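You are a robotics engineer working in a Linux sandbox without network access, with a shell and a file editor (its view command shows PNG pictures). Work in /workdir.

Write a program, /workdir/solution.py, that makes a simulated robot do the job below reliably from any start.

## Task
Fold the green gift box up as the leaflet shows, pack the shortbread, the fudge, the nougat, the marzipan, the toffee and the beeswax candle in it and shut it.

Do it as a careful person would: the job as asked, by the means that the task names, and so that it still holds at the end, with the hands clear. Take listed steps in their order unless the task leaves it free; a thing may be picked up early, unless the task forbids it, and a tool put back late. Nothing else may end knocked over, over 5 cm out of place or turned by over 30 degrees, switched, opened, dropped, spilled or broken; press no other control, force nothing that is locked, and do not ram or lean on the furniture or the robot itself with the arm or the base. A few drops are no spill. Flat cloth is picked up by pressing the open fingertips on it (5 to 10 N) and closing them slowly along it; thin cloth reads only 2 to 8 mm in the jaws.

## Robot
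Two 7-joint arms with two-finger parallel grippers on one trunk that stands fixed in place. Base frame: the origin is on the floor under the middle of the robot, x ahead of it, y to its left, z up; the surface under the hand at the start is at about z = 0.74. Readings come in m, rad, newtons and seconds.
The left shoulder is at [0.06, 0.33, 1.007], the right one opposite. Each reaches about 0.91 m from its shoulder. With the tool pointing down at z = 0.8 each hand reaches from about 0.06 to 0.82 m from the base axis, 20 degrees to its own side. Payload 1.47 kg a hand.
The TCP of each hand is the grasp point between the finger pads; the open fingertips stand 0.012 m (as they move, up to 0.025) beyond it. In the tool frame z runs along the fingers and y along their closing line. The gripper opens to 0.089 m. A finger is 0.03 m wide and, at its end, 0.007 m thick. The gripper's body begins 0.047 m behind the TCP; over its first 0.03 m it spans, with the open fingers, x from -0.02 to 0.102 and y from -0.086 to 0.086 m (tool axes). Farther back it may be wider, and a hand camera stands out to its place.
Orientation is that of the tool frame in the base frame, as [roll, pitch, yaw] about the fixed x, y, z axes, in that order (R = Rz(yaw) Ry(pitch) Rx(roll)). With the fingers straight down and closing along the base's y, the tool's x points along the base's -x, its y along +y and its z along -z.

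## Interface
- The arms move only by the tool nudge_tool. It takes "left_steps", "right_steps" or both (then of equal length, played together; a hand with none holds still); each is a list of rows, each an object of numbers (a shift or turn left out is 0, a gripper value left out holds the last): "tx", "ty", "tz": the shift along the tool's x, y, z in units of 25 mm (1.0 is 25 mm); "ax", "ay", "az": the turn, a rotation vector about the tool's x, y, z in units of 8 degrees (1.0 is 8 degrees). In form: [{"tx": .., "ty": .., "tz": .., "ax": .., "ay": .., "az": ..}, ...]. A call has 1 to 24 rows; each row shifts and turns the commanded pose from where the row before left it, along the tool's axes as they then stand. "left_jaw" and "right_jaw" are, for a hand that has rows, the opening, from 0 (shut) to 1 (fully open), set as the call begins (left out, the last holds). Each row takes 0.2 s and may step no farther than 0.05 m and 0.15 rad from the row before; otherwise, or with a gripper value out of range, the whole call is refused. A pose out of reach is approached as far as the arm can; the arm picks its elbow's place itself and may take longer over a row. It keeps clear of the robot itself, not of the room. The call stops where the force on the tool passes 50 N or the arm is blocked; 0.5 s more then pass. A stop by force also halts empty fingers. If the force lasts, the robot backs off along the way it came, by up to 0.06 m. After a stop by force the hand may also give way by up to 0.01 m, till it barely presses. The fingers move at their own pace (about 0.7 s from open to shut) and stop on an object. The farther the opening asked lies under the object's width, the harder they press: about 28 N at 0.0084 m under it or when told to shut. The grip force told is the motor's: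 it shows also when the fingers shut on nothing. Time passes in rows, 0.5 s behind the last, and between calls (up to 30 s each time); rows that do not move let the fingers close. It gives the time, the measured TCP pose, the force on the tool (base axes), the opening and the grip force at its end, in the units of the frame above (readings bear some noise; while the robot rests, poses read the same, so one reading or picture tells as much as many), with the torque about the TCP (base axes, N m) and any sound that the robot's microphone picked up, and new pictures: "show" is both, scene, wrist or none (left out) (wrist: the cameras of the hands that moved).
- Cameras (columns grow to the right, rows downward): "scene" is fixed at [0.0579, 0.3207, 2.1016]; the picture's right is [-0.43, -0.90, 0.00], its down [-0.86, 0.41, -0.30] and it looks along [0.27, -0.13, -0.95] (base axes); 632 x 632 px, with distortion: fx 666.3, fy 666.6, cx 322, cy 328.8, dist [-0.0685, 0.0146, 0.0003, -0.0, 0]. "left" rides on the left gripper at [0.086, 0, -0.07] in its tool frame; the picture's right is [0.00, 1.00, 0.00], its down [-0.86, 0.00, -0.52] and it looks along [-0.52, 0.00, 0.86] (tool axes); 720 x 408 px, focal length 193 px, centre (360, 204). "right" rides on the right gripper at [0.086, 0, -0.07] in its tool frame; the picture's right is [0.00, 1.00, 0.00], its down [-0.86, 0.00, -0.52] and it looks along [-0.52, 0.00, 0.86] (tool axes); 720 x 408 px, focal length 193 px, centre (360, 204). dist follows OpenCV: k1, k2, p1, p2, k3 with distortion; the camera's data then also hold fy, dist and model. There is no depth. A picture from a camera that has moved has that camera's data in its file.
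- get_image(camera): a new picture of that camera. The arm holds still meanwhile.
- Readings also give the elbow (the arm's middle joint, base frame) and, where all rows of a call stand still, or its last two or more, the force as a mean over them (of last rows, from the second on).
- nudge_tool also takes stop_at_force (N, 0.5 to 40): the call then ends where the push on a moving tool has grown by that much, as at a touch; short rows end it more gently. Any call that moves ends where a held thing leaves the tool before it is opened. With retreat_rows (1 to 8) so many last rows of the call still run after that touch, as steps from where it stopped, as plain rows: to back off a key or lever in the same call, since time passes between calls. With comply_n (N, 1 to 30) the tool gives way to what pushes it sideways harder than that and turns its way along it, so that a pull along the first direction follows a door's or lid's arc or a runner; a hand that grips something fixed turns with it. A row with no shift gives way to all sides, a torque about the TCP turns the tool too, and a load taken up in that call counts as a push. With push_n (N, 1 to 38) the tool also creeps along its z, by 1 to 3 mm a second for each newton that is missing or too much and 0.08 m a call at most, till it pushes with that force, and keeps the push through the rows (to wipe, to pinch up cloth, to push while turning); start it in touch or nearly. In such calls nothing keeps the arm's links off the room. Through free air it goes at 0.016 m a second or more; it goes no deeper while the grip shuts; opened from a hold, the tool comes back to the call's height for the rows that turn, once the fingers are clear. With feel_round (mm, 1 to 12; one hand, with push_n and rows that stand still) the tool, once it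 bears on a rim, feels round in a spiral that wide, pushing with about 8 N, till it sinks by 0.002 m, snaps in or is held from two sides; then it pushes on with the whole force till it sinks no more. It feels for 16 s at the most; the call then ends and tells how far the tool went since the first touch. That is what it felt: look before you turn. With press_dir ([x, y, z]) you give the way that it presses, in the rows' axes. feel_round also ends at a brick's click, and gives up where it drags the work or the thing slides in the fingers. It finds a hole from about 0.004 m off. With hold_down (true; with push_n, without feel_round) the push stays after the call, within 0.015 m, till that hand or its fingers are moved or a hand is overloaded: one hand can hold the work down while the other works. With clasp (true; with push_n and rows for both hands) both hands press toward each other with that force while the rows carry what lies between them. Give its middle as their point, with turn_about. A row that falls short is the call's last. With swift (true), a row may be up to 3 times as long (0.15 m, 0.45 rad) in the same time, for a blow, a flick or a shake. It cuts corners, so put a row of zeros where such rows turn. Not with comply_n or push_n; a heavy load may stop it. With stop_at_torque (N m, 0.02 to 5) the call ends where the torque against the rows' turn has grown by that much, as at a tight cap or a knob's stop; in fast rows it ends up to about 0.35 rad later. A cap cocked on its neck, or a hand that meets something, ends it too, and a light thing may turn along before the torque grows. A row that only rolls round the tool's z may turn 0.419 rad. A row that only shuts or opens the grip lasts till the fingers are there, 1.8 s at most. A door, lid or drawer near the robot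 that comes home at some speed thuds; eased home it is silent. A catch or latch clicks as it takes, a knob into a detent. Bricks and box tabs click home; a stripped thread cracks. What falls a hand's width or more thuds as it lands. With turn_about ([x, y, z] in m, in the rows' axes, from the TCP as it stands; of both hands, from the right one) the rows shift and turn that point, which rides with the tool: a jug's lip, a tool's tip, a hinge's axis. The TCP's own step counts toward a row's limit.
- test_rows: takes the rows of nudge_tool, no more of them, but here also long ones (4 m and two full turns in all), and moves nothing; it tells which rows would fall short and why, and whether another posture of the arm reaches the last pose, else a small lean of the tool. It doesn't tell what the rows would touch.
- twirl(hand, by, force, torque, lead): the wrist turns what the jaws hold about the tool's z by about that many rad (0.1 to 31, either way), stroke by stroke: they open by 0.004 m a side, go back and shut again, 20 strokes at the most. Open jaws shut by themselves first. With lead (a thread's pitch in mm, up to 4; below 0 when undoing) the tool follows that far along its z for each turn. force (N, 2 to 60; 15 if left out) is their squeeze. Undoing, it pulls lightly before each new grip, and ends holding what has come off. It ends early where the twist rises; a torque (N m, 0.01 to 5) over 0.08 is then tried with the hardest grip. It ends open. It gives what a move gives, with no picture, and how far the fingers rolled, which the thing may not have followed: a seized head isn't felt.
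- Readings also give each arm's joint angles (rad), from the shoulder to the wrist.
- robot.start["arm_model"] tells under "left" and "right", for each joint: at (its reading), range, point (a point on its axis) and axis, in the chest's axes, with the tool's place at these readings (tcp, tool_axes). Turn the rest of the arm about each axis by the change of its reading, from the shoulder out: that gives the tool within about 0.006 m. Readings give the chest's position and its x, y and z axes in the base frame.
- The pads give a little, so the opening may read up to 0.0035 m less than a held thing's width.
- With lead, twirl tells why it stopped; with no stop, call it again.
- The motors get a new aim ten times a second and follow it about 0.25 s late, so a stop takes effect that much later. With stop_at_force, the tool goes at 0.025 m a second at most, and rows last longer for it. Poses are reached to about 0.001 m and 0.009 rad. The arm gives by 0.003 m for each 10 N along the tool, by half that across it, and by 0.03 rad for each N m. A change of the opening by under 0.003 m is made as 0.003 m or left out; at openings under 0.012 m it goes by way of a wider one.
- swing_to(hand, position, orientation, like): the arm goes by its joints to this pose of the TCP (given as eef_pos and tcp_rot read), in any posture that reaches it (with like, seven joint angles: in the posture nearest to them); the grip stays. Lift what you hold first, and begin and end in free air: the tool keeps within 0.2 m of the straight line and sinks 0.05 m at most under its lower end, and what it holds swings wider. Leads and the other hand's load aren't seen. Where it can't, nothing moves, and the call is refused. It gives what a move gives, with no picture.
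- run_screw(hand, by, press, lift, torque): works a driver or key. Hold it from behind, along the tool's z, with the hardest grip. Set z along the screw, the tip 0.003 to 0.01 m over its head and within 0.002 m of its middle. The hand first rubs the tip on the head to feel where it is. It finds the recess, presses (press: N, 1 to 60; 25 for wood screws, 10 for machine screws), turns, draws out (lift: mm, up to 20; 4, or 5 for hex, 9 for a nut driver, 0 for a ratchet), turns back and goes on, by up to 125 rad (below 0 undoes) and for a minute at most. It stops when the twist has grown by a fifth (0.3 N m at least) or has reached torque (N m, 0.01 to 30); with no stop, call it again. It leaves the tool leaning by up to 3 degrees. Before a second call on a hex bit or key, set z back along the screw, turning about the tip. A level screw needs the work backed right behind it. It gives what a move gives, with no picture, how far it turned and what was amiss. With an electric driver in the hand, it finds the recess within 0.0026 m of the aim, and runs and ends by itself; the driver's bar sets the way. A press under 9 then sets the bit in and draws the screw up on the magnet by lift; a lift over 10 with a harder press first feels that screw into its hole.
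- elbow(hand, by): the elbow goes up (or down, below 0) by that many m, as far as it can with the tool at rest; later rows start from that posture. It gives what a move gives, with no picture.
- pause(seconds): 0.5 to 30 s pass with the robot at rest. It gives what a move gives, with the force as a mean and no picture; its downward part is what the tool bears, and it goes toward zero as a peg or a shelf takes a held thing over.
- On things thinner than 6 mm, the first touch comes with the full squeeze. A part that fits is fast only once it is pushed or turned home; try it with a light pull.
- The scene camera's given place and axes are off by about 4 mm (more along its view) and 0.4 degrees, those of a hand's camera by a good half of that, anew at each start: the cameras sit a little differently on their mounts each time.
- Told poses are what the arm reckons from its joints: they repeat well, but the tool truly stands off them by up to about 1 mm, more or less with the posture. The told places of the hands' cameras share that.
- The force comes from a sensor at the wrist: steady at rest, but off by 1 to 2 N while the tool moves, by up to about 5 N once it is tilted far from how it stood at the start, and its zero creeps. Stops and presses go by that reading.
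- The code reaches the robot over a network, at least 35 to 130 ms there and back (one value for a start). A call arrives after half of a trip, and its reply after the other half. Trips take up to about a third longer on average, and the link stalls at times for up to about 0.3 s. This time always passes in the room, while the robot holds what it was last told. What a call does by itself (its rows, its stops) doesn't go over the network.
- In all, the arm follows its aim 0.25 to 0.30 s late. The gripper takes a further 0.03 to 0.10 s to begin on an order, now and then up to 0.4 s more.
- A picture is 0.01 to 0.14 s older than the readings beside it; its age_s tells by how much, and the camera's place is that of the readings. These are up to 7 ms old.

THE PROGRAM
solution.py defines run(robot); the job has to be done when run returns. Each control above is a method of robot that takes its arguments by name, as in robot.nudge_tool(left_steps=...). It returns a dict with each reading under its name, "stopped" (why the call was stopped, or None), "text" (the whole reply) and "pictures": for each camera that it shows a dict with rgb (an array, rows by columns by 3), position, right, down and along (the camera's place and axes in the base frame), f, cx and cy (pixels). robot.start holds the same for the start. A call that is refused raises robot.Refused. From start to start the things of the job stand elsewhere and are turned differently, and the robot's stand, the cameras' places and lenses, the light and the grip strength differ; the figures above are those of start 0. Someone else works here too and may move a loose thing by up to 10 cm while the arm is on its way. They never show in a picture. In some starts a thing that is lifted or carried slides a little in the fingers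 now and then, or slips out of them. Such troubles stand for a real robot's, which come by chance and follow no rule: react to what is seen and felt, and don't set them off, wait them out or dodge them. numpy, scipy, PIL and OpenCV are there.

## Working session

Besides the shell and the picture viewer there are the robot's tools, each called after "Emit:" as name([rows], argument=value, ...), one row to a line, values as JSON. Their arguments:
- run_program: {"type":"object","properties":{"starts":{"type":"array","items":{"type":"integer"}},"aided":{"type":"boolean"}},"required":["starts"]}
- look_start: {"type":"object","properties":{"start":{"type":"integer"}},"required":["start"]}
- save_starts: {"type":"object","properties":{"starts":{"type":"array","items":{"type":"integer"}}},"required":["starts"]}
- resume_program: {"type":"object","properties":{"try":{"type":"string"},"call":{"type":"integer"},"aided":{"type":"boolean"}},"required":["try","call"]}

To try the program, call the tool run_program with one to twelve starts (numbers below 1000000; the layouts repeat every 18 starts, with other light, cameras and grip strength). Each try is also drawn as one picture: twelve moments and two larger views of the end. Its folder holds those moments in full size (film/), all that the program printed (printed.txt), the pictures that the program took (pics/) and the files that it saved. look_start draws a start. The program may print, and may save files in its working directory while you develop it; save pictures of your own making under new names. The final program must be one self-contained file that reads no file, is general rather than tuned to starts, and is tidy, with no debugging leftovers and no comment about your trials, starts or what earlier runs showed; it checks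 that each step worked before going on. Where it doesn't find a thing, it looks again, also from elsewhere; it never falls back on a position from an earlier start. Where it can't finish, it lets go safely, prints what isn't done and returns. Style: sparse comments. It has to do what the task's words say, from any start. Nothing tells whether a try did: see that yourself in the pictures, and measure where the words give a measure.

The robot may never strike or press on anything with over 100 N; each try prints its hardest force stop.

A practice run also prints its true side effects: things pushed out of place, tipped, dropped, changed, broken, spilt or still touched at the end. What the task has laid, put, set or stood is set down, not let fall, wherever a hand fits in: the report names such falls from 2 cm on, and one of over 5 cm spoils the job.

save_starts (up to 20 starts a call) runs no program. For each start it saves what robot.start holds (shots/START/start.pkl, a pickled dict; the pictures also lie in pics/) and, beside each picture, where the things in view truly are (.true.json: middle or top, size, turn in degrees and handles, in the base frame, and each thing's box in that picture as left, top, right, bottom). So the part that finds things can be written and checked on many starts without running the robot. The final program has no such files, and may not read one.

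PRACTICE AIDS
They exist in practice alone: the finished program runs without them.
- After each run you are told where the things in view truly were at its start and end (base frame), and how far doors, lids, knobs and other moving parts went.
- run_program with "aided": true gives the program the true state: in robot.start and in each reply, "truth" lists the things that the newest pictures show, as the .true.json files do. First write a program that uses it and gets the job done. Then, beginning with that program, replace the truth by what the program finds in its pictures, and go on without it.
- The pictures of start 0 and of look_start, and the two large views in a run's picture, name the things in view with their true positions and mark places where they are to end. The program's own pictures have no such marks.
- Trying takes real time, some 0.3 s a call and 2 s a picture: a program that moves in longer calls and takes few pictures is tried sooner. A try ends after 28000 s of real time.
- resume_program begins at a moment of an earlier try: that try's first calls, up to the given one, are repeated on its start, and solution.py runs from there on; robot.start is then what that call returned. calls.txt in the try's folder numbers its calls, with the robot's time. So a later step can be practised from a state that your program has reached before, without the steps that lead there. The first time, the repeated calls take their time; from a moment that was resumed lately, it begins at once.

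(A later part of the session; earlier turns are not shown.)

Emit:
run_program(starts=[0,2,4,5,6,9,10,11,14,15,16,17], aided=true)

```text
start 0: the program ran to its end; ended at 70 s after 34 calls; force stops 0; side effects: none; picture: runs/039_start0/film.png
truly, at the start (base frame, m): green gift box middle [0.46, 0.267, 0.741], turned -1.0 degrees; shortbread middle [0.56, 0.055, 0.75], turned 16.0 degrees; green gift box inside top [0.46, 0.269, 0.743], turned -1.0 degrees; fudge middle [0.412, -0.015, 0.75], turned -56.0 degrees; nougat middle [0.354, 0.07, 0.75], turned 158.0 degrees; marzipan middle [0.368, -0.113, 0.749], turned 147.0 degrees; toffee middle [0.466, -0.151, 0.749], turned -55.0 degrees; beeswax candle middle [0.502, -0.041, 0.75], turned 131.0 degrees; orange flat plug middle [0.543, -0.219, 0.745], turned -84.0 degrees; orange charging lead middle [0.447, -0.252, 0.742]; orange round plug middle [0.548, -0.265, 0.746], turned -84.0 degrees; green gift box inner wall middle [0.457, 0.112, 0.741], turned to -0.0 degrees (shut 90.0, open 0.0); green gift box left side middle [0.34, 0.27, 0.741], turned to -0.0 degrees (shut 90.0, open 0.0); red flat plug middle [0.554, -0.318, 0.745], turned -84.0 degrees; green gift box wall top middle [0.457, 0.139, 0.741], turned to -0.0 degrees (shut 90.0, open 0.0); green gift box left front ear middle [0.337, 0.167, 0.741], turned to -0.0 degrees (shut 90.0, open 0.0)
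truly, at the end (base frame, m): green gift box middle [0.46, 0.267, 0.741], turned -1.0 degrees; shortbread middle [0.56, 0.055, 0.75], turned 16.0 degrees; green gift box inside top [0.46, 0.269, 0.743], turned -1.0 degrees; fudge middle [0.412, -0.015, 0.75], turned -56.0 degrees; nougat middle [0.354, 0.07, 0.75], turned 158.0 degrees; marzipan middle [0.368, -0.113, 0.749], turned 147.0 degrees; beeswax candle middle [0.502, -0.041, 0.75], turned 131.0 degrees; gift box leaflet middle [0.714, 0.408, 0.873], turned -82.0 degrees; green gift box front wall middle [0.458, 0.166, 0.741], turned to -0.0 degrees (shut 90.0, open 0.0); green gift box wall top middle [0.457, 0.139, 0.741], turned to -0.0 degrees (shut 90.0, open 0.0); green gift box right back ear middle [0.583, 0.364, 0.741], turned to 0.0 degrees (shut 90.0, open 0.0); green gift box inner wall middle [0.457, 0.112, 0.741], turned to -0.0 degrees (shut 90.0, open 0.0); green gift box right lid wing middle [0.575, 0.464, 0.741], turned to 0.0 degrees (shut 90.0, open 0.0); green gift box right front ear middle [0.578, 0.162, 0.741], turned to -0.0 degrees (shut 90.0, open 0.0); green gift box left front ear middle [0.337, 0.167, 0.741], turned to -0.0 degrees (shut 90.0, open 0.0); green gift box right side middle [0.581, 0.264, 0.741], turned to 0.0 degrees (shut 90.0, open 0.0)
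truly, parts that move: green gift box inner wall turns from 90 (shut) to 0 (open) degrees: -0 at the start, -0 to -0 on the way, -0 at the end; green gift box left side turns from 90 (shut) to 0 (open) degrees: -0 at the start, -0 to -0 on the way, -0 at the end; green gift box wall top turns from 90 (shut) to 0 (open) degrees: -0 at the start, -0 to -0 on the way, -0 at the end; green gift box left front ear turns from 90 (shut) to 0 (open) degrees: -0 at the start, -0 to -0 on the way, -0 at the end; green gift box front wall turns from 90 (shut) to 0 (open) degrees: -0 at the start, -0 to -0 on the way, -0 at the end; green gift box left back ear turns from 90 (shut) to 0 (open) degrees: 0 at the start, 0 to 0 on the way, 0 at the end; green gift box back wall turns from 90 (shut) to 0 (open) degrees: -0 at the start, -0 to -0 on the way, -0 at the end; green gift box right back ear turns from 90 (shut) to 0 (open) degrees: 0 at the start, 0 to 0 on the way, 0 at the end
Not done: finding the box and all that follows (the flat box is not found).

start 2: the program ran to its end; ended at 634 s after 413 calls; force stops 0; side effects: none; picture: runs/039_start2/film.png
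truly, at the start (base frame, m): green gift box middle [0.363, 0.218, 0.741], turned 9.0 degrees; shortbread middle [0.418, -0.008, 0.75], turned -18.0 degrees; green gift box inside top [0.363, 0.22, 0.743], turned 9.0 degrees; fudge middle [0.33, -0.045, 0.75], turned 142.0 degrees; nougat middle [0.365, -0.179, 0.75], turned -70.0 degrees; marzipan middle [0.43, -0.073, 0.749], turned -168.0 degrees; toffee middle [0.435, -0.15, 0.749], turned -155.0 degrees; beeswax candle middle [0.281, -0.147, 0.75], turned 12.0 degrees; orange flat plug middle [0.437, -0.225, 0.745], turned -90.0 degrees; green gift box right front ear middle [0.499, 0.136, 0.741], turned to -0.0 degrees (shut 90.0, open 0.0); green gift box front wall middle [0.38, 0.119, 0.741], turned to -0.0 degrees (shut 90.0, open 0.0); green gift box wall top middle [0.384, 0.092, 0.741], turned to -0.0 degrees (shut 90.0, open 0.0); green gift box right side middle [0.482, 0.238, 0.741], turned to 0.0 degrees (shut 90.0, open 0.0); green gift box inner wall middle [0.388, 0.065, 0.741], turned to -0.0 degrees (shut 90.0, open 0.0); orange round plug middle [0.438, -0.271, 0.746], turned -90.0 degrees; orange charging lead middle [0.338, -0.249, 0.742]
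truly, at the end (base frame, m): green gift box middle [0.41, 0.121, 0.741], turned 10.0 degrees; green gift box inside top [0.409, 0.123, 0.743], turned 10.0 degrees; orange charging lead middle [0.338, -0.249, 0.742]; orange round plug middle [0.438, -0.271, 0.746], turned -90.0 degrees; orange flat plug middle [0.437, -0.225, 0.745], turned -90.0 degrees; red charging lead middle [0.339, -0.349, 0.742]; red flat plug middle [0.438, -0.325, 0.745], turned -90.0 degrees; red round plug middle [0.439, -0.371, 0.746], turned -90.0 degrees; yellow flat plug middle [0.439, -0.425, 0.745], turned -90.0 degrees; green gift box wall top middle [0.423, 0.049, 0.79], turned to 87.2 degrees (shut 90.0, open 0.0); green gift box front wall middle [0.423, 0.046, 0.766], turned to 89.4 degrees (shut 90.0, open 0.0); green gift box inner wall middle [0.422, 0.053, 0.766], turned to 91.9 degrees (shut 90.0, open 0.0); green gift box lid flap middle [0.421, 0.057, 0.771], turned to 87.3 degrees (shut 90.0, open 0.0); green gift box back wall middle [0.396, 0.198, 0.766], turned to 87.3 degrees (shut 90.0, open 0.0); green gift box right front ear middle [0.489, 0.061, 0.766], turned to 89.6 degrees (shut 90.0, open 0.0); green gift box right back ear middle [0.465, 0.206, 0.766], turned to 89.4 degrees (shut 90.0, open 0.0)
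truly, parts that move: green gift box right front ear turns from 90 (shut) to 0 (open) degrees: -0 at the start, -69.8 to 158.4 on the way, 89.6 at the end; green gift box front wall turns from 90 (shut) to 0 (open) degrees: -0 at the start, -0 to 90.8 on the way, 89.4 at the end; green gift box wall top turns from 90 (shut) to 0 (open) degrees: -0 at the start, -0.1 to 87.4 on the way, 87.2 at the end; green gift box right side turns from 90 (shut) to 0 (open) degrees: 0 at the start, 0 to 158.2 on the way, 89.1 at the end; green gift box inner wall turns from 90 (shut) to 0 (open) degrees: -0 at the start, -0 to 128.9 on the way, 91.9 at the end; green gift box right back ear turns from 90 (shut) to 0 (open) degrees: 0 at the start, -69.7 to 162.3 on the way, 89.4 at the end; green gift box back wall turns from 90 (shut) to 0 (open) degrees: -0 at the start, -0 to 90.5 on the way, 87.3 at the end; green gift box right lid wing turns from 90 (shut) to 0 (open) degrees: 0 at the start, 0 to 167.5 on the way, 94.5 at the end

start 4: the program ran to its end; ended at 204 s after 111 calls; force stops 0; side effects: none; picture: runs/039_start4/film.png
truly, at the start (base frame, m): green gift box middle [0.393, 0.248, 0.741], turned -6.0 degrees; shortbread middle [0.273, -0.192, 0.75], turned 72.0 degrees; green gift box inside top [0.394, 0.249, 0.743], turned -6.0 degrees; fudge middle [0.299, -0.007, 0.75], turned -24.0 degrees; nougat middle [0.394, -0.115, 0.75], turned 68.0 degrees; marzipan middle [0.299, -0.088, 0.749], turned -65.0 degrees; toffee middle [0.389, -0.196, 0.749], turned -166.0 degrees; beeswax candle middle [0.446, -0.025, 0.75], turned 1.0 degrees; green gift box front wall middle [0.384, 0.147, 0.741], turned to -0.0 degrees (shut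 90.0, open 0.0); green gift box wall top middle [0.381, 0.12, 0.741], turned to -0.0 degrees (shut 90.0, open 0.0); green gift box right front ear middle [0.504, 0.134, 0.741], turned to -0.0 degrees (shut 90.0, open 0.0); brushroll leaflet middle [0.645, -0.111, 0.873], turned 87.0 degrees; green gift box inner wall middle [0.378, 0.093, 0.741], turned to -0.0 degrees (shut 90.0, open 0.0); green gift box right side middle [0.514, 0.236, 0.741], turned to 0.0 degrees (shut 90.0, open 0.0); orange flat plug middle [0.401, -0.261, 0.745], turned -93.0 degrees; green gift box left front ear middle [0.264, 0.157, 0.741], turned to -0.0 degrees (shut 90.0, open 0.0)
truly, at the end (base frame, m): green gift box middle [0.38, 0.211, 0.742], turned 10.0 degrees; green gift box inside top [0.38, 0.213, 0.743], turned 10.0 degrees; fudge middle [0.299, -0.007, 0.75], turned -24.0 degrees; marzipan middle [0.299, -0.088, 0.749], turned -65.0 degrees; beeswax candle middle [0.446, -0.025, 0.75], turned 1.0 degrees; green gift box left front ear middle [0.322, 0.122, 0.771], turned to 82.2 degrees (shut 90.0, open 0.0); green gift box left back ear middle [0.293, 0.27, 0.771], turned to 89.3 degrees (shut 90.0, open 0.0); green gift box right back ear middle [0.438, 0.299, 0.769], turned to 83.2 degrees (shut 90.0, open 0.0); green gift box back wall middle [0.362, 0.31, 0.741], turned to -0.0 degrees (shut 90.0, open 0.0); green gift box right side middle [0.478, 0.229, 0.765], turned to 83.1 degrees (shut 90.0, open 0.0); green gift box left side middle [0.28, 0.193, 0.765], turned to 78.1 degrees (shut 90.0, open 0.0); green gift box front wall middle [0.398, 0.112, 0.742], turned to 0.9 degrees (shut 90.0, open 0.0); green gift box wall top middle [0.403, 0.085, 0.742], turned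 to 0.1 degrees (shut 90.0, open 0.0); green gift box inner wall middle [0.408, 0.058, 0.743], turned to 0.0 degrees (shut 90.0, open 0.0); green gift box lid middle [0.345, 0.404, 0.741], turned to 0.0 degrees (shut 90.0, open 0.0); green gift box right front ear middle [0.508, 0.133, 0.764], turned to -26.4 degrees (shut 90.0, open 0.0)
truly, parts that move: green gift box front wall turns from 90 (shut) to 0 (open) degrees: -0 at the start, -0 to 0.9 on the way, 0.9 at the end; green gift box wall top turns from 90 (shut) to 0 (open) degrees: -0 at the start, -0 to 0.1 on the way, 0.1 at the end; green gift box right front ear turns from 90 (shut) to 0 (open) degrees: -0 at the start, -66.9 to 0.1 on the way, -26.4 at the end; green gift box inner wall turns from 90 (shut) to 0 (open) degrees: -0 at the start, -0 to -0 on the way, 0 at the end; green gift box right side turns from 90 (shut) to 0 (open) degrees: 0 at the start, 0 to 157.5 on the way, 83.1 at the end; green gift box left front ear turns from 90 (shut) to 0 (open) degrees: -0 at the start, -70.3 to 159.2 on the way, 82.2 at the end; green gift box back wall turns from 90 (shut) to 0 (open) degrees: -0 at the start, -0 to 0.1 on the way, -0 at the end; green gift box right back ear turns from 90 (shut) to 0 (open) degrees: 0 at the start, -66.9 to 160.9 on the way, 83.2 at the end
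Not done: folding an ear and all that follows (the arms cannot reach this fold).

start 5: the program ran to its end; ended at 484 s after 327 calls; force stops 0; side effects: none; picture: runs/039_start5/film.png
truly, at the start (base frame, m): green gift box middle [0.581, 0.22, 0.741], turned 29.0 degrees; shortbread middle [0.499, -0.187, 0.75], turned -46.0 degrees; green gift box inside top [0.58, 0.222, 0.743], turned 29.0 degrees; fudge middle [0.567, -0.1, 0.75], turned 175.0 degrees; nougat middle [0.707, -0.118, 0.75], turned 145.0 degrees; marzipan middle [0.494, -0.011, 0.749], turned -10.0 degrees; toffee middle [0.571, -0.041, 0.749], turned -109.0 degrees; beeswax candle middle [0.708, 0.018, 0.75], turned -120.0 degrees; orange charging lead middle [0.523, -0.258, 0.742]; orange flat plug middle [0.623, -0.238, 0.745], turned -92.0 degrees; orange round plug middle [0.622, -0.284, 0.746], turned -92.0 degrees; green gift box left back ear middle [0.427, 0.25, 0.741], turned to 0.0 degrees (shut 90.0, open 0.0); red flat plug middle [0.62, -0.338, 0.745], turned -92.0 degrees; green gift box left side middle [0.476, 0.162, 0.741], turned to -0.0 degrees (shut 90.0, open 0.0); red charging lead middle [0.52, -0.358, 0.742]; green gift box back wall middle [0.533, 0.309, 0.741], turned to -0.0 degrees (shut 90.0, open 0.0)
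truly, at the end (base frame, m): green gift box middle [0.538, 0.139, 0.788], turned 7.0 degrees; shortbread middle [0.499, -0.187, 0.75], turned -46.0 degrees; fudge middle [0.567, -0.1, 0.75], turned 175.0 degrees; nougat middle [0.707, -0.118, 0.75], turned 145.0 degrees; marzipan middle [0.494, -0.011, 0.749], turned -10.0 degrees; toffee middle [0.571, -0.041, 0.749], turned -109.0 degrees; beeswax candle middle [0.708, 0.018, 0.75], turned -120.0 degrees; green gift box left lid wing middle [0.426, 0.31, 0.76], turned to 93.8 degrees (shut 90.0, open 0.0); green gift box lid middle [0.517, 0.318, 0.741], turned to -0.0 degrees (shut 90.0, open 0.0); green gift box left back ear middle [0.46, 0.205, 0.761], turned to 84.5 degrees (shut 90.0, open 0.0); green gift box back wall middle [0.528, 0.223, 0.741], turned to 37.8 degrees (shut 90.0, open 0.0); green gift box lid flap middle [0.506, 0.408, 0.742], turned to 0.1 degrees (shut 90.0, open 0.0); green gift box left side middle [0.44, 0.142, 0.808], turned to 88.9 degrees (shut 90.0, open 0.0); green gift box right lid wing middle [0.606, 0.332, 0.76], turned to 94.9 degrees (shut 90.0, open 0.0); green gift box wall top middle [0.542, 0.11, 0.872], turned to 82.6 degrees (shut 90.0, open 0.0); green gift box right back ear middle [0.599, 0.222, 0.761], turned to 84.5 degrees (shut 90.0, open 0.0)
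truly, parts that move: green gift box left back ear turns from 90 (shut) to 0 (open) degrees: 0 at the start, -73.4 to 161.3 on the way, 84.5 at the end; green gift box left side turns from 90 (shut) to 0 (open) degrees: -0 at the start, -0 to 159.4 on the way, 88.9 at the end; green gift box back wall turns from 90 (shut) to 0 (open) degrees: -0 at the start, -0 to 89.7 on the way, 37.8 at the end; green gift box left lid wing turns from 90 (shut) to 0 (open) degrees: 0 at the start, -1.7 to 166.7 on the way, 93.8 at the end; green gift box lid turns from 90 (shut) to 0 (open) degrees: -0 at the start, -0 to 0.1 on the way, -0 at the end; green gift box lid flap turns from 90 (shut) to 0 (open) degrees: -0 at the start, -0 to 0.1 on the way, 0.1 at the end; green gift box right lid wing turns from 90 (shut) to 0 (open) degrees: 0 at the start, 0 to 168.7 on the way, 94.9 at the end; green gift box right back ear turns from 90 (shut) to 0 (open) degrees: 0 at the start, -65.3 to 162.5 on the way, 84.5 at the end
Not done: folding the tuck and all that follows (five tries did not work).

start 6: the program ran to its end; ended at 631 s after 427 calls; force stops 0; side effects: none; picture: runs/039_start6/film.png
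truly, at the start (base frame, m): green gift box middle [0.477, 0.224, 0.741], turned 16.0 degrees; shortbread middle [0.45, -0.14, 0.75], turned -149.0 degrees; green gift box inside top [0.477, 0.225, 0.743], turned 16.0 degrees; fudge middle [0.403, -0.004, 0.75], turned -49.0 degrees; nougat middle [0.49, -0.02, 0.75], turned -113.0 degrees; marzipan middle [0.298, -0.092, 0.749], turned 99.0 degrees; toffee middle [0.531, -0.13, 0.749], turned 142.0 degrees; beeswax candle middle [0.369, -0.086, 0.75], turned -67.0 degrees; brushroll leaflet middle [0.722, -0.121, 0.873], turned 85.0 degrees; orange flat plug middle [0.473, -0.264, 0.745], turned -95.0 degrees; orange round plug middle [0.47, -0.31, 0.746], turned -95.0 degrees; red flat plug middle [0.465, -0.363, 0.745], turned -95.0 degrees; orange charging lead middle [0.373, -0.279, 0.742]; green gift box left side middle [0.362, 0.19, 0.741], turned to -0.0 degrees (shut 90.0, open 0.0); green gift box front wall middle [0.506, 0.127, 0.741], turned to -0.0 degrees (shut 90.0, open 0.0); green gift box left front ear middle [0.391, 0.091, 0.741], turned to -0.0 degrees (shut 90.0, open 0.0)
truly, at the end (base frame, m): green gift box middle [0.458, 0.148, 0.741], turned 11.0 degrees; orange charging lead middle [0.373, -0.279, 0.742]; orange flat plug middle [0.473, -0.264, 0.745], turned -95.0 degrees; orange round plug middle [0.47, -0.31, 0.746], turned -95.0 degrees; red charging lead middle [0.365, -0.379, 0.742]; red flat plug middle [0.465, -0.363, 0.745], turned -95.0 degrees; red round plug middle [0.462, -0.409, 0.746], turned -95.0 degrees; yellow flat plug middle [0.457, -0.463, 0.745], turned -95.0 degrees; green gift box back wall middle [0.443, 0.224, 0.766], turned to 87.3 degrees (shut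 90.0, open 0.0); green gift box left back ear middle [0.375, 0.207, 0.766], turned to 89.4 degrees (shut 90.0, open 0.0); green gift box wall top middle [0.471, 0.076, 0.79], turned to 86.1 degrees (shut 90.0, open 0.0); green gift box right back ear middle [0.513, 0.233, 0.766], turned to 89.4 degrees (shut 90.0, open 0.0); green gift box front wall middle [0.472, 0.072, 0.766], turned to 89.4 degrees (shut 90.0, open 0.0); green gift box inner wall middle [0.47, 0.079, 0.766], turned to 93.0 degrees (shut 90.0, open 0.0); green gift box lid flap middle [0.469, 0.084, 0.771], turned to 87.3 degrees (shut 90.0, open 0.0); brushroll leaflet middle [0.722, -0.121, 0.873], turned 85.0 degrees
truly, parts that move: green gift box left side turns from 90 (shut) to 0 (open) degrees: -0 at the start, -0 to 159.3 on the way, 89.1 at the end; green gift box front wall turns from 90 (shut) to 0 (open) degrees: -0 at the start, -0.1 to 91.1 on the way, 89.4 at the end; green gift box left front ear turns from 90 (shut) to 0 (open) degrees: -0 at the start, -73.1 to 160 on the way, 89.6 at the end; green gift box wall top turns from 90 (shut) to 0 (open) degrees: -0 at the start, -0 to 86.5 on the way, 86.1 at the end; green gift box inner wall turns from 90 (shut) to 0 (open) degrees: -0 at the start, -1.4 to 127.1 on the way, 93 at the end; green gift box back wall turns from 90 (shut) to 0 (open) degrees: -0 at the start, -0 to 90.5 on the way, 87.3 at the end; green gift box lid turns from 90 (shut) to 0 (open) degrees: 0 at the start, -0.1 to 92.2 on the way, 92.2 at the end; green gift box right back ear turns from 90 (shut) to 0 (open) degrees: 0 at the start, -68.1 to 160.7 on the way, 89.4 at the end

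start 9: the program ran to its end; ended at 710 s after 428 calls; force stops 0; side effects: none; picture: runs/039_start9/film.png
truly, at the start (base frame, m): green gift box middle [0.57, 0.235, 0.741], turned 6.0 degrees; shortbread middle [0.588, -0.188, 0.75], turned -5.0 degrees; green gift box inside top [0.57, 0.236, 0.743], turned 6.0 degrees; fudge middle [0.45, -0.014, 0.75], turned -43.0 degrees; nougat middle [0.521, -0.112, 0.75], turned 136.0 degrees; marzipan middle [0.621, -0.093, 0.749], turned 174.0 degrees; toffee middle [0.572, -0.027, 0.749], turned -64.0 degrees; beeswax candle middle [0.679, -0.169, 0.75], turned 61.0 degrees; orange charging lead middle [0.487, -0.314, 0.742]; green gift box left front ear middle [0.461, 0.121, 0.741], turned to -0.0 degrees (shut 90.0, open 0.0); green gift box left side middle [0.45, 0.223, 0.741], turned to -0.0 degrees (shut 90.0, open 0.0); orange flat plug middle [0.586, -0.292, 0.745], turned -91.0 degrees; orange round plug middle [0.586, -0.338, 0.746], turned -91.0 degrees; green gift box front wall middle [0.58, 0.134, 0.741], turned to -0.0 degrees (shut 90.0, open 0.0); green gift box wall top middle [0.583, 0.107, 0.741], turned to -0.0 degrees (shut 90.0, open 0.0); red charging lead middle [0.486, -0.414, 0.742]
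truly, at the end (base frame, m): green gift box middle [0.498, 0.131, 0.741], turned 6.0 degrees; shortbread middle [0.444, 0.149, 0.753], turned -84.0 degrees; green gift box inside top [0.498, 0.133, 0.743], turned 6.0 degrees; fudge middle [0.498, 0.157, 0.753], turned -84.0 degrees; nougat middle [0.549, 0.159, 0.753], turned 96.0 degrees; marzipan middle [0.621, -0.093, 0.749], turned 174.0 degrees; toffee middle [0.572, -0.027, 0.749], turned -64.0 degrees; beeswax candle middle [0.679, -0.169, 0.75], turned 61.0 degrees; green gift box lid flap middle [0.475, 0.357, 0.878], turned to 53.0 degrees (shut 90.0, open 0.0); green gift box left lid wing middle [0.391, 0.284, 0.831], turned to 94.1 degrees (shut 90.0, open 0.0); orange charging lead middle [0.487, -0.314, 0.742]; orange flat plug middle [0.586, -0.292, 0.745], turned -91.0 degrees; green gift box lid middle [0.48, 0.301, 0.815], turned to -0.1 degrees (shut 90.0, open 0.0); orange round plug middle [0.586, -0.338, 0.746], turned -91.0 degrees; red flat plug middle [0.585, -0.392, 0.745], turned -91.0 degrees; red charging lead middle [0.486, -0.414, 0.742]
truly, parts that move: green gift box left front ear turns from 90 (shut) to 0 (open) degrees: -0 at the start, -69.5 to 158.9 on the way, 89.6 at the end; green gift box left side turns from 90 (shut) to 0 (open) degrees: -0 at the start, -0 to 158.1 on the way, 89.1 at the end; green gift box front wall turns from 90 (shut) to 0 (open) degrees: -0 at the start, -0 to 91.1 on the way, 89.4 at the end; green gift box wall top turns from 90 (shut) to 0 (open) degrees: -0 at the start, -0.9 to 86.7 on the way, 85.8 at the end; green gift box inner wall turns from 90 (shut) to 0 (open) degrees: -0 at the start, -0 to 127 on the way, 93.3 at the end; green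 gift box left back ear turns from 90 (shut) to 0 (open) degrees: 0 at the start, -69.4 to 159.9 on the way, 84.7 at the end; green gift box back wall turns from 90 (shut) to 0 (open) degrees: -0 at the start, -0.1 to 89.8 on the way, 37.8 at the end; green gift box left lid wing turns from 90 (shut) to 0 (open) degrees: 0 at the start, -0.5 to 166.3 on the way, 94.1 at the end
Not done: packing the marzipan and all that follows (five tries did not work).

start 10: the program ran to its end; ended at 678 s after 436 calls; force stops 0; side effects: none; picture: runs/039_start10/film.png
truly, at the start (base frame, m): green gift box middle [0.367, 0.178, 0.741], turned -4.0 degrees; shortbread middle [0.367, -0.261, 0.75], turned 132.0 degrees; green gift box inside top [0.368, 0.18, 0.743], turned -4.0 degrees; fudge middle [0.27, -0.115, 0.75], turned 99.0 degrees; nougat middle [0.416, -0.073, 0.75], turned -156.0 degrees; marzipan middle [0.339, -0.072, 0.749], turned -76.0 degrees; toffee middle [0.464, -0.201, 0.749], turned 78.0 degrees; beeswax candle middle [0.246, -0.261, 0.75], turned -135.0 degrees; green gift box right side middle [0.488, 0.169, 0.741], turned to 0.0 degrees (shut 90.0, open 0.0); green gift box right front ear middle [0.48, 0.067, 0.741], turned to -0.0 degrees (shut 90.0, open 0.0); green gift box front wall middle [0.36, 0.077, 0.741], turned to -0.0 degrees (shut 90.0, open 0.0); green gift box wall top middle [0.358, 0.05, 0.741], turned to -0.0 degrees (shut 90.0, open 0.0); green gift box inner wall middle [0.357, 0.023, 0.741], turned to 0.0 degrees (shut 90.0, open 0.0); gift box leaflet middle [0.658, 0.259, 0.873], turned -86.0 degrees; green gift box right back ear middle [0.495, 0.269, 0.741], turned to 0.0 degrees (shut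 90.0, open 0.0); orange flat plug middle [0.412, -0.351, 0.745], turned -91.0 degrees
truly, at the end (base frame, m): green gift box middle [0.402, 0.07, 0.741], turned 8.0 degrees; orange flat plug middle [0.412, -0.351, 0.745], turned -91.0 degrees; orange charging lead middle [0.313, -0.373, 0.742]; orange round plug middle [0.412, -0.397, 0.746], turned -91.0 degrees; red flat plug middle [0.411, -0.451, 0.745], turned -91.0 degrees; green gift box wall top middle [0.413, -0.003, 0.79], turned to 87.7 degrees (shut 90.0, open 0.0); red charging lead middle [0.311, -0.473, 0.742]; green gift box front wall middle [0.414, -0.006, 0.766], turned to 89.4 degrees (shut 90.0, open 0.0); green gift box inner wall middle [0.413, 0.001, 0.766], turned to 91.4 degrees (shut 90.0, open 0.0); green gift box lid flap middle [0.412, 0.006, 0.771], turned to 87.3 degrees (shut 90.0, open 0.0); red round plug middle [0.41, -0.497, 0.746], turned -91.0 degrees; brushroll leaflet middle [0.65, -0.192, 0.873], turned 89.0 degrees; green gift box right front ear middle [0.48, 0.007, 0.766], turned to 89.6 degrees (shut 90.0, open 0.0); green gift box left side middle [0.307, 0.056, 0.766], turned to 89.2 degrees (shut 90.0, open 0.0); green gift box left lid wing middle [0.312, 0.061, 0.772], turned to 93.5 degrees (shut 90.0, open 0.0); green gift box lid middle [0.401, 0.077, 0.79], turned to 92.2 degrees (shut 90.0, open 0.0)
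truly, parts that move: green gift box right side turns from 90 (shut) to 0 (open) degrees: 0 at the start, 0 to 158.3 on the way, 89.2 at the end; green gift box right front ear turns from 90 (shut) to 0 (open) degrees: -0 at the start, -70 to 158.8 on the way, 89.6 at the end; green gift box front wall turns from 90 (shut) to 0 (open) degrees: -0 at the start, -0 to 90.9 on the way, 89.4 at the end; green gift box wall top turns from 90 (shut) to 0 (open) degrees: -0 at the start, -0 to 91.3 on the way, 87.7 at the end; green gift box inner wall turns from 90 (shut) to 0 (open) degrees: 0 at the start, 0 to 127.9 on the way, 91.4 at the end; green gift box right back ear turns from 90 (shut) to 0 (open) degrees: 0 at the start, -70 to 162.3 on the way, 89.4 at the end; green gift box right lid wing turns from 90 (shut) to 0 (open) degrees: 0 at the start, 0 to 166.7 on the way, 93.9 at the end; green gift box lid turns from 90 (shut) to 0 (open) degrees: 0 at the start, 0 to 92.3 on the way, 92.2 at the end

start 11: the program ran to its end; ended at 647 s after 415 calls; force stops 0; side effects: none; picture: runs/039_start11/film.png
truly, at the start (base frame, m): green gift box middle [0.569, 0.21, 0.741], turned 34.0 degrees; shortbread middle [0.523, -0.231, 0.75], turned 151.0 degrees; green gift box inside top [0.568, 0.211, 0.743], turned 34.0 degrees; fudge middle [0.487, -0.125, 0.75], turned 158.0 degrees; nougat middle [0.412, -0.136, 0.75], turned 113.0 degrees; marzipan middle [0.487, -0.019, 0.749], turned -14.0 degrees; toffee middle [0.637, -0.226, 0.749], turned -133.0 degrees; beeswax candle middle [0.617, -0.061, 0.75], turned 61.0 degrees; green gift box left side middle [0.469, 0.143, 0.741], turned to -0.0 degrees (shut 90.0, open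 0.0); orange flat plug middle [0.56, -0.316, 0.745], turned -95.0 degrees; green gift box left back ear middle [0.414, 0.227, 0.741], turned to 0.0 degrees (shut 90.0, open 0.0); orange charging lead middle [0.46, -0.331, 0.742]; green gift box back wall middle [0.514, 0.294, 0.741], turned to -0.0 degrees (shut 90.0, open 0.0); orange round plug middle [0.557, -0.362, 0.746], turned -95.0 degrees; green gift box left front ear middle [0.525, 0.058, 0.741], turned to -0.0 degrees (shut 90.0, open 0.0); green gift box front wall middle [0.625, 0.126, 0.741], turned to -0.0 degrees (shut 90.0, open 0.0)
truly, at the end (base frame, m): green gift box middle [0.526, 0.11, 0.741], turned 8.0 degrees; shortbread middle [0.471, 0.132, 0.753], turned 98.0 degrees; green gift box inside top [0.526, 0.111, 0.743], turned 8.0 degrees; fudge middle [0.525, 0.141, 0.753], turned 97.0 degrees; nougat middle [0.575, 0.141, 0.753], turned 97.0 degrees; marzipan middle [0.533, 0.081, 0.752], turned -83.0 degrees; toffee middle [0.637, -0.226, 0.749], turned -133.0 degrees; beeswax candle middle [0.617, -0.061, 0.75], turned 61.0 degrees; orange flat plug middle [0.56, -0.316, 0.745], turned -95.0 degrees; brushroll leaflet middle [0.809, -0.174, 0.873], turned 85.0 degrees; orange round plug middle [0.557, -0.362, 0.746], turned -95.0 degrees; red flat plug middle [0.552, -0.416, 0.745], turned -95.0 degrees; orange charging lead middle [0.46, -0.331, 0.742]; green gift box lid flap middle [0.496, 0.337, 0.876], turned to 53.1 degrees (shut 90.0, open 0.0); red round plug middle [0.549, -0.462, 0.746], turned -95.0 degrees; green gift box wall top middle [0.536, 0.037, 0.79], turned to 87.0 degrees (shut 90.0, open 0.0)
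truly, parts that move: green gift box left side turns from 90 (shut) to 0 (open) degrees: -0 at the start, -0 to 159.3 on the way, 89.1 at the end; green gift box left back ear turns from 90 (shut) to 0 (open) degrees: 0 at the start, -73.2 to 160.8 on the way, 84.6 at the end; green gift box back wall turns from 90 (shut) to 0 (open) degrees: -0 at the start, -0 to 90.1 on the way, 37.2 at the end; green gift box left front ear turns from 90 (shut) to 0 (open) degrees: -0 at the start, -73.2 to 156.8 on the way, 89.6 at the end; green gift box front wall turns from 90 (shut) to 0 (open) degrees: -0 at the start, -0 to 91.7 on the way, 89.4 at the end; green gift box lid turns from 90 (shut) to 0 (open) degrees: -0 at the start, -0.2 to 0.1 on the way, -0 at the end; green gift box left lid wing turns from 90 (shut) to 0 (open) degrees: 0 at the start, -0.3 to 164.5 on the way, 92.6 at the end; green gift box lid flap turns from 90 (shut) to 0 (open) degrees: -0 at the start, -0 to 102.6 on the way, 53.1 at the end
Not done: packing the toffee and all that follows (five tries did not work).

start 14: the program ran to its end; ended at 528 s after 346 calls; force stops 1, the hardest at 50 N; side effects: none; picture: runs/039_start14/film.png
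truly, at the start (base frame, m): green gift box middle [0.477, 0.208, 0.741], turned -7.0 degrees; shortbread middle [0.353, -0.007, 0.75], turned -55.0 degrees; green gift box inside top [0.477, 0.21, 0.743], turned -7.0 degrees; fudge middle [0.455, -0.045, 0.75], turned -44.0 degrees; nougat middle [0.361, -0.09, 0.75], turned -2.0 degrees; marzipan middle [0.393, -0.211, 0.749], turned 175.0 degrees; toffee middle [0.495, -0.186, 0.749], turned -158.0 degrees; beeswax candle middle [0.574, -0.012, 0.75], turned -28.0 degrees; green gift box back wall middle [0.49, 0.308, 0.741], turned to -0.0 degrees (shut 90.0, open 0.0); orange flat plug middle [0.492, -0.277, 0.745], turned -91.0 degrees; orange charging lead middle [0.392, -0.298, 0.742]; orange round plug middle [0.491, -0.323, 0.746], turned -91.0 degrees; green gift box left side middle [0.357, 0.223, 0.741], turned to -0.0 degrees (shut 90.0, open 0.0); green gift box left back ear middle [0.37, 0.323, 0.741], turned to 0.0 degrees (shut 90.0, open 0.0); green gift box right side middle [0.597, 0.193, 0.741], turned to 0.0 degrees (shut 90.0, open 0.0); green gift box front wall middle [0.464, 0.108, 0.741], turned to -0.0 degrees (shut 90.0, open 0.0)
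truly, at the end (base frame, m): green gift box middle [0.477, 0.099, 0.742], turned 5.0 degrees; shortbread middle [0.367, 0.026, 0.758], turned -87.0 degrees; green gift box inside top [0.477, 0.101, 0.743], turned 5.0 degrees; fudge middle [0.455, -0.045, 0.75], turned -44.0 degrees; nougat middle [0.361, -0.09, 0.75], turned -2.0 degrees; marzipan middle [0.393, -0.211, 0.749], turned 175.0 degrees; toffee middle [0.495, -0.186, 0.749], turned -158.0 degrees; beeswax candle middle [0.574, -0.012, 0.75], turned -28.0 degrees; green gift box left side middle [0.38, 0.09, 0.766], turned to 89.1 degrees (shut 90.0, open 0.0); green gift box wall top middle [0.484, 0.026, 0.79], turned to 87.2 degrees (shut 90.0, open 0.0); green gift box inner wall middle [0.483, 0.03, 0.766], turned to 91.9 degrees (shut 90.0, open 0.0); green gift box front wall middle [0.484, 0.023, 0.766], turned to 89.4 degrees (shut 90.0, open 0.0); green gift box left back ear middle [0.4, 0.168, 0.766], turned to 84.8 degrees (shut 90.0, open 0.0); green gift box left lid wing middle [0.372, 0.254, 0.83], turned to 95.3 degrees (shut 90.0, open 0.0); green gift box back wall middle [0.468, 0.195, 0.756], turned to 37.2 degrees (shut 90.0, open 0.0); green gift box lid flap middle [0.456, 0.327, 0.876], turned to 53.5 degrees (shut 90.0, open 0.0)
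truly, parts that move: green gift box back wall turns from 90 (shut) to 0 (open) degrees: -0 at the start, -0.2 to 90.5 on the way, 37.2 at the end; green gift box left side turns from 90 (shut) to 0 (open) degrees: -0 at the start, -0 to 159.1 on the way, 89.1 at the end; green gift box left back ear turns from 90 (shut) to 0 (open) degrees: 0 at the start, -72.6 to 164 on the way, 84.8 at the end; green gift box right side turns from 90 (shut) to 0 (open) degrees: 0 at the start, 0 to 157.8 on the way, 89.1 at the end; green gift box front wall turns from 90 (shut) to 0 (open) degrees: -0 at the start, -0 to 90.8 on the way, 89.4 at the end; green gift box lid turns from 90 (shut) to 0 (open) degrees: 0 at the start, 0 to 0.1 on the way, -0 at the end; green gift box left lid wing turns from 90 (shut) to 0 (open) degrees: 0 at the start, 0 to 169.7 on the way, 95.3 at the end; green gift box lid flap turns from 90 (shut) to 0 (open) degrees: -0 at the start, -0 to 103.7 on the way, 53.5 at the end
Not done: packing the shortbread and all that follows (five tries did not work).

start 15: the program ran to its end; ended at 680 s after 423 calls; force stops 0; side effects: none; picture: runs/039_start15/film.png
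truly, at the start (base frame, m): green gift box middle [0.452, 0.079, 0.741], turned -24.0 degrees; shortbread middle [0.416, -0.241, 0.75], turned 169.0 degrees; green gift box inside top [0.452, 0.081, 0.743], turned -24.0 degrees; fudge middle [0.328, -0.165, 0.75], turned 46.0 degrees; nougat middle [0.376, -0.299, 0.75], turned 12.0 degrees; marzipan middle [0.474, -0.158, 0.749], turned 22.0 degrees; toffee middle [0.498, -0.289, 0.749], turned -83.0 degrees; beeswax candle middle [0.548, -0.173, 0.75], turned 122.0 degrees; green gift box front wall middle [0.411, -0.013, 0.741], turned to -0.0 degrees (shut 90.0, open 0.0); orange flat plug middle [0.448, -0.405, 0.745], turned -94.0 degrees; green gift box right side middle [0.562, 0.031, 0.741], turned to 0.0 degrees (shut 90.0, open 0.0); green gift box wall top middle [0.4, -0.038, 0.741], turned to -0.0 degrees (shut 90.0, open 0.0); green gift box back wall middle [0.492, 0.172, 0.741], turned to -0.0 degrees (shut 90.0, open 0.0); orange round plug middle [0.445, -0.451, 0.746], turned -94.0 degrees; green gift box right front ear middle [0.521, -0.063, 0.741], turned to -0.0 degrees (shut 90.0, open 0.0); orange charging lead middle [0.348, -0.421, 0.742]
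truly, at the end (base frame, m): green gift box middle [0.454, 0.029, 0.741], turned 4.0 degrees; orange charging lead middle [0.348, -0.421, 0.742]; orange flat plug middle [0.448, -0.405, 0.745], turned -94.0 degrees; green gift box wall top middle [0.459, -0.044, 0.79], turned to 87.9 degrees (shut 90.0, open 0.0); green gift box front wall middle [0.459, -0.048, 0.766], turned to 89.4 degrees (shut 90.0, open 0.0); green gift box inner wall middle [0.459, -0.04, 0.766], turned to 91.3 degrees (shut 90.0, open 0.0); green gift box lid flap middle [0.458, -0.036, 0.771], turned to 87.3 degrees (shut 90.0, open 0.0); orange round plug middle [0.445, -0.451, 0.746], turned -94.0 degrees; green gift box right front ear middle [0.526, -0.04, 0.766], turned to 89.6 degrees (shut 90.0, open 0.0); green gift box left side middle [0.358, 0.023, 0.766], turned to 89.2 degrees (shut 90.0, open 0.0); green gift box left lid wing middle [0.363, 0.027, 0.772], turned to 93.6 degrees (shut 90.0, open 0.0); red flat plug middle [0.441, -0.505, 0.745], turned -94.0 degrees; red charging lead middle [0.341, -0.521, 0.742]; green gift box lid middle [0.454, 0.036, 0.79], turned to 92.2 degrees (shut 90.0, open 0.0); brushroll leaflet middle [0.695, -0.261, 0.873], turned 86.0 degrees; red round plug middle [0.438, -0.551, 0.746], turned -94.0 degrees
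truly, parts that move: green gift box front wall turns from 90 (shut) to 0 (open) degrees: -0 at the start, -0 to 91 on the way, 89.4 at the end; green gift box right side turns from 90 (shut) to 0 (open) degrees: 0 at the start, 0 to 158.5 on the way, 89.2 at the end; green gift box wall top turns from 90 (shut) to 0 (open) degrees: -0 at the start, -0 to 89 on the way, 87.9 at the end; green gift box back wall turns from 90 (shut) to 0 (open) degrees: -0 at the start, -0 to 90.5 on the way, 87.3 at the end; green gift box right front ear turns from 90 (shut) to 0 (open) degrees: -0 at the start, -70.6 to 158.5 on the way, 89.6 at the end; green gift box left lid wing turns from 90 (shut) to 0 (open) degrees: 0 at the start, 0 to 167.7 on the way, 93.6 at the end; green gift box lid turns from 90 (shut) to 0 (open) degrees: 0 at the start, -0.2 to 92.2 on the way, 92.2 at the end; green gift box lid flap turns from 90 (shut) to 0 (open) degrees: 0 at the start, 0 to 104.2 on the way, 87.3 at the end

start 16: the program ran to its end; ended at 676 s after 422 calls; force stops 0; side effects: none; picture: runs/039_start16/film.png
truly, at the start (base frame, m): green gift box middle [0.551, 0.208, 0.741], turned 0.0 degrees; shortbread middle [0.464, -0.029, 0.75], turned 80.0 degrees; green gift box inside top [0.551, 0.21, 0.743], turned 0.0 degrees; fudge middle [0.589, -0.153, 0.75], turned 135.0 degrees; nougat middle [0.405, -0.154, 0.75], turned 107.0 degrees; marzipan middle [0.493, -0.173, 0.749], turned 4.0 degrees; toffee middle [0.613, -0.02, 0.749], turned -144.0 degrees; beeswax candle middle [0.538, 0.0, 0.75], turned -54.0 degrees; green gift box right side middle [0.672, 0.209, 0.741], turned to 0.0 degrees (shut 90.0, open 0.0); green gift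 box back wall middle [0.551, 0.309, 0.741], turned to 0.0 degrees (shut 90.0, open 0.0); green gift box front wall middle [0.552, 0.107, 0.741], turned to -0.0 degrees (shut 90.0, open 0.0); orange flat plug middle [0.513, -0.281, 0.745], turned -96.0 degrees; green gift box right back ear middle [0.671, 0.309, 0.741], turned to 0.0 degrees (shut 90.0, open 0.0); orange round plug middle [0.509, -0.327, 0.746], turned -96.0 degrees; orange charging lead middle [0.413, -0.294, 0.742]; green gift box wall top middle [0.552, 0.08, 0.741], turned to -0.0 degrees (shut 90.0, open 0.0)
truly, at the end (base frame, m): green gift box middle [0.528, 0.118, 0.741], turned 6.0 degrees; orange charging lead middle [0.413, -0.294, 0.742]; red charging lead middle [0.403, -0.394, 0.742]; orange flat plug middle [0.513, -0.281, 0.745], turned -96.0 degrees; orange round plug middle [0.509, -0.327, 0.746], turned -96.0 degrees; red flat plug middle [0.504, -0.381, 0.745], turned -96.0 degrees; red round plug middle [0.499, -0.427, 0.746], turned -96.0 degrees; yellow flat plug middle [0.494, -0.48, 0.745], turned -96.0 degrees; green gift box wall top middle [0.536, 0.045, 0.79], turned to 86.6 degrees (shut 90.0, open 0.0); green gift box front wall middle [0.536, 0.042, 0.766], turned to 89.4 degrees (shut 90.0, open 0.0); green gift box inner wall middle [0.536, 0.049, 0.766], turned to 92.6 degrees (shut 90.0, open 0.0); green gift box lid flap middle [0.535, 0.053, 0.771], turned to 87.3 degrees (shut 90.0, open 0.0); green gift box left back ear middle [0.451, 0.183, 0.766], turned to 89.4 degrees (shut 90.0, open 0.0); green gift box left side middle [0.432, 0.107, 0.766], turned to 89.2 degrees (shut 90.0, open 0.0); green gift box left lid wing middle [0.437, 0.112, 0.772],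 turned to 94.1 degrees (shut 90.0, open 0.0); green gift box back wall middle [0.52, 0.195, 0.766], turned to 87.3 degrees (shut 90.0, open 0.0)
truly, parts that move: green gift box right side turns from 90 (shut) to 0 (open) degrees: 0 at the start, 0 to 158.1 on the way, 89.1 at the end; green gift box back wall turns from 90 (shut) to 0 (open) degrees: 0 at the start, 0 to 90.5 on the way, 87.3 at the end; green gift box front wall turns from 90 (shut) to 0 (open) degrees: -0 at the start, -0.1 to 90.7 on the way, 89.4 at the end; green gift box right back ear turns from 90 (shut) to 0 (open) degrees: 0 at the start, -69.2 to 161.7 on the way, 89.4 at the end; green gift box wall top turns from 90 (shut) to 0 (open) degrees: -0 at the start, -0 to 87.6 on the way, 86.6 at the end; green gift box left back ear turns from 90 (shut) to 0 (open) degrees: 0 at the start, -72.4 to 160.8 on the way, 89.4 at the end; green gift box left lid wing turns from 90 (shut) to 0 (open) degrees: 0 at the start, 0 to 168.1 on the way, 94.1 at the end; green gift box left side turns from 90 (shut) to 0 (open) degrees: -0 at the start, -0 to 159 on the way, 89.2 at the end

start 17: the program ran to its end; ended at 649 s after 432 calls; force stops 0; side effects: none; picture: runs/039_start17/film.png
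truly, at the start (base frame, m): green gift box middle [0.4, 0.229, 0.741], turned 2.0 degrees; shortbread middle [0.398, -0.234, 0.75], turned 108.0 degrees; green gift box inside top [0.4, 0.23, 0.743], turned 2.0 degrees; fudge middle [0.319, -0.107, 0.75], turned -61.0 degrees; nougat middle [0.514, -0.124, 0.75], turned 62.0 degrees; marzipan middle [0.348, -0.012, 0.749], turned 172.0 degrees; toffee middle [0.322, -0.212, 0.749], turned 161.0 degrees; beeswax candle middle [0.395, -0.095, 0.75], turned 140.0 degrees; green gift box front wall middle [0.404, 0.128, 0.741], turned to -0.0 degrees (shut 90.0, open 0.0); green gift box wall top middle [0.405, 0.101, 0.741], turned to -0.0 degrees (shut 90.0, open 0.0); green gift box inner wall middle [0.406, 0.074, 0.741], turned to -0.0 degrees (shut 90.0, open 0.0); green gift box right front ear middle [0.525, 0.131, 0.741], turned to -0.0 degrees (shut 90.0, open 0.0); green gift box right side middle [0.521, 0.233, 0.741], turned to 0.0 degrees (shut 90.0, open 0.0); green gift box left front ear middle [0.284, 0.122, 0.741], turned to -0.0 degrees (shut 90.0, open 0.0); orange flat plug middle [0.433, -0.292, 0.745], turned -89.0 degrees; green gift box left side middle [0.28, 0.224, 0.741], turned to -0.0 degrees (shut 90.0, open 0.0)
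truly, at the end (base frame, m): orange charging lead middle [0.334, -0.316, 0.742]; orange flat plug middle [0.433, -0.292, 0.745], turned -89.0 degrees; orange round plug middle [0.434, -0.338, 0.746], turned -89.0 degrees; red flat plug middle [0.435, -0.392, 0.745], turned -89.0 degrees; red charging lead middle [0.336, -0.417, 0.742]; red round plug middle [0.436, -0.438, 0.746], turned -89.0 degrees; yellow flat plug middle [0.437, -0.492, 0.745], turned -89.0 degrees; green gift box wall top middle [0.415, 0.032, 0.79], turned to 89.4 degrees (shut 90.0, open 0.0); green gift box front wall middle [0.415, 0.029, 0.766], turned to 89.4 degrees (shut 90.0, open 0.0); green gift box inner wall middle [0.415, 0.036, 0.766], turned to 89.7 degrees (shut 90.0, open 0.0); green gift box lid flap middle [0.414, 0.04, 0.771], turned to 87.2 degrees (shut 90.0, open 0.0); brushroll leaflet middle [0.666, -0.126, 0.873], turned 91.0 degrees; green gift box right front ear middle [0.482, 0.039, 0.766], turned to 89.6 degrees (shut 90.0, open 0.0); green gift box left side middle [0.311, 0.096, 0.766], turned to 89.2 degrees (shut 90.0, open 0.0); green gift box back wall middle [0.4, 0.182, 0.766], turned to 87.3 degrees (shut 90.0, open 0.0); green gift box lid middle [0.407, 0.112, 0.79], turned to 92.2 degrees (shut 90.0, open 0.0)
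truly, parts that move: green gift box front wall turns from 90 (shut) to 0 (open) degrees: -0 at the start, -0 to 90.6 on the way, 89.4 at the end; green gift box wall top turns from 90 (shut) to 0 (open) degrees: -0 at the start, -0 to 92.7 on the way, 89.4 at the end; green gift box inner wall turns from 90 (shut) to 0 (open) degrees: -0 at the start, -0 to 134.3 on the way, 89.7 at the end; green gift box right front ear turns from 90 (shut) to 0 (open) degrees: -0 at the start, -69.6 to 156.8 on the way, 89.6 at the end; green gift box right side turns from 90 (shut) to 0 (open) degrees: 0 at the start, 0 to 158.2 on the way, 89.2 at the end; green gift box left front ear turns from 90 (shut) to 0 (open) degrees: -0 at the start, -73.5 to 160.2 on the way, 89.6 at the end; green gift box left side turns from 90 (shut) to 0 (open) degrees: -0 at the start, -0 to 159.4 on the way, 89.2 at the end; green gift box right back ear turns from 90 (shut) to 0 (open) degrees: 0 at the start, -69.6 to 163 on the way, 89.4 at the end
```

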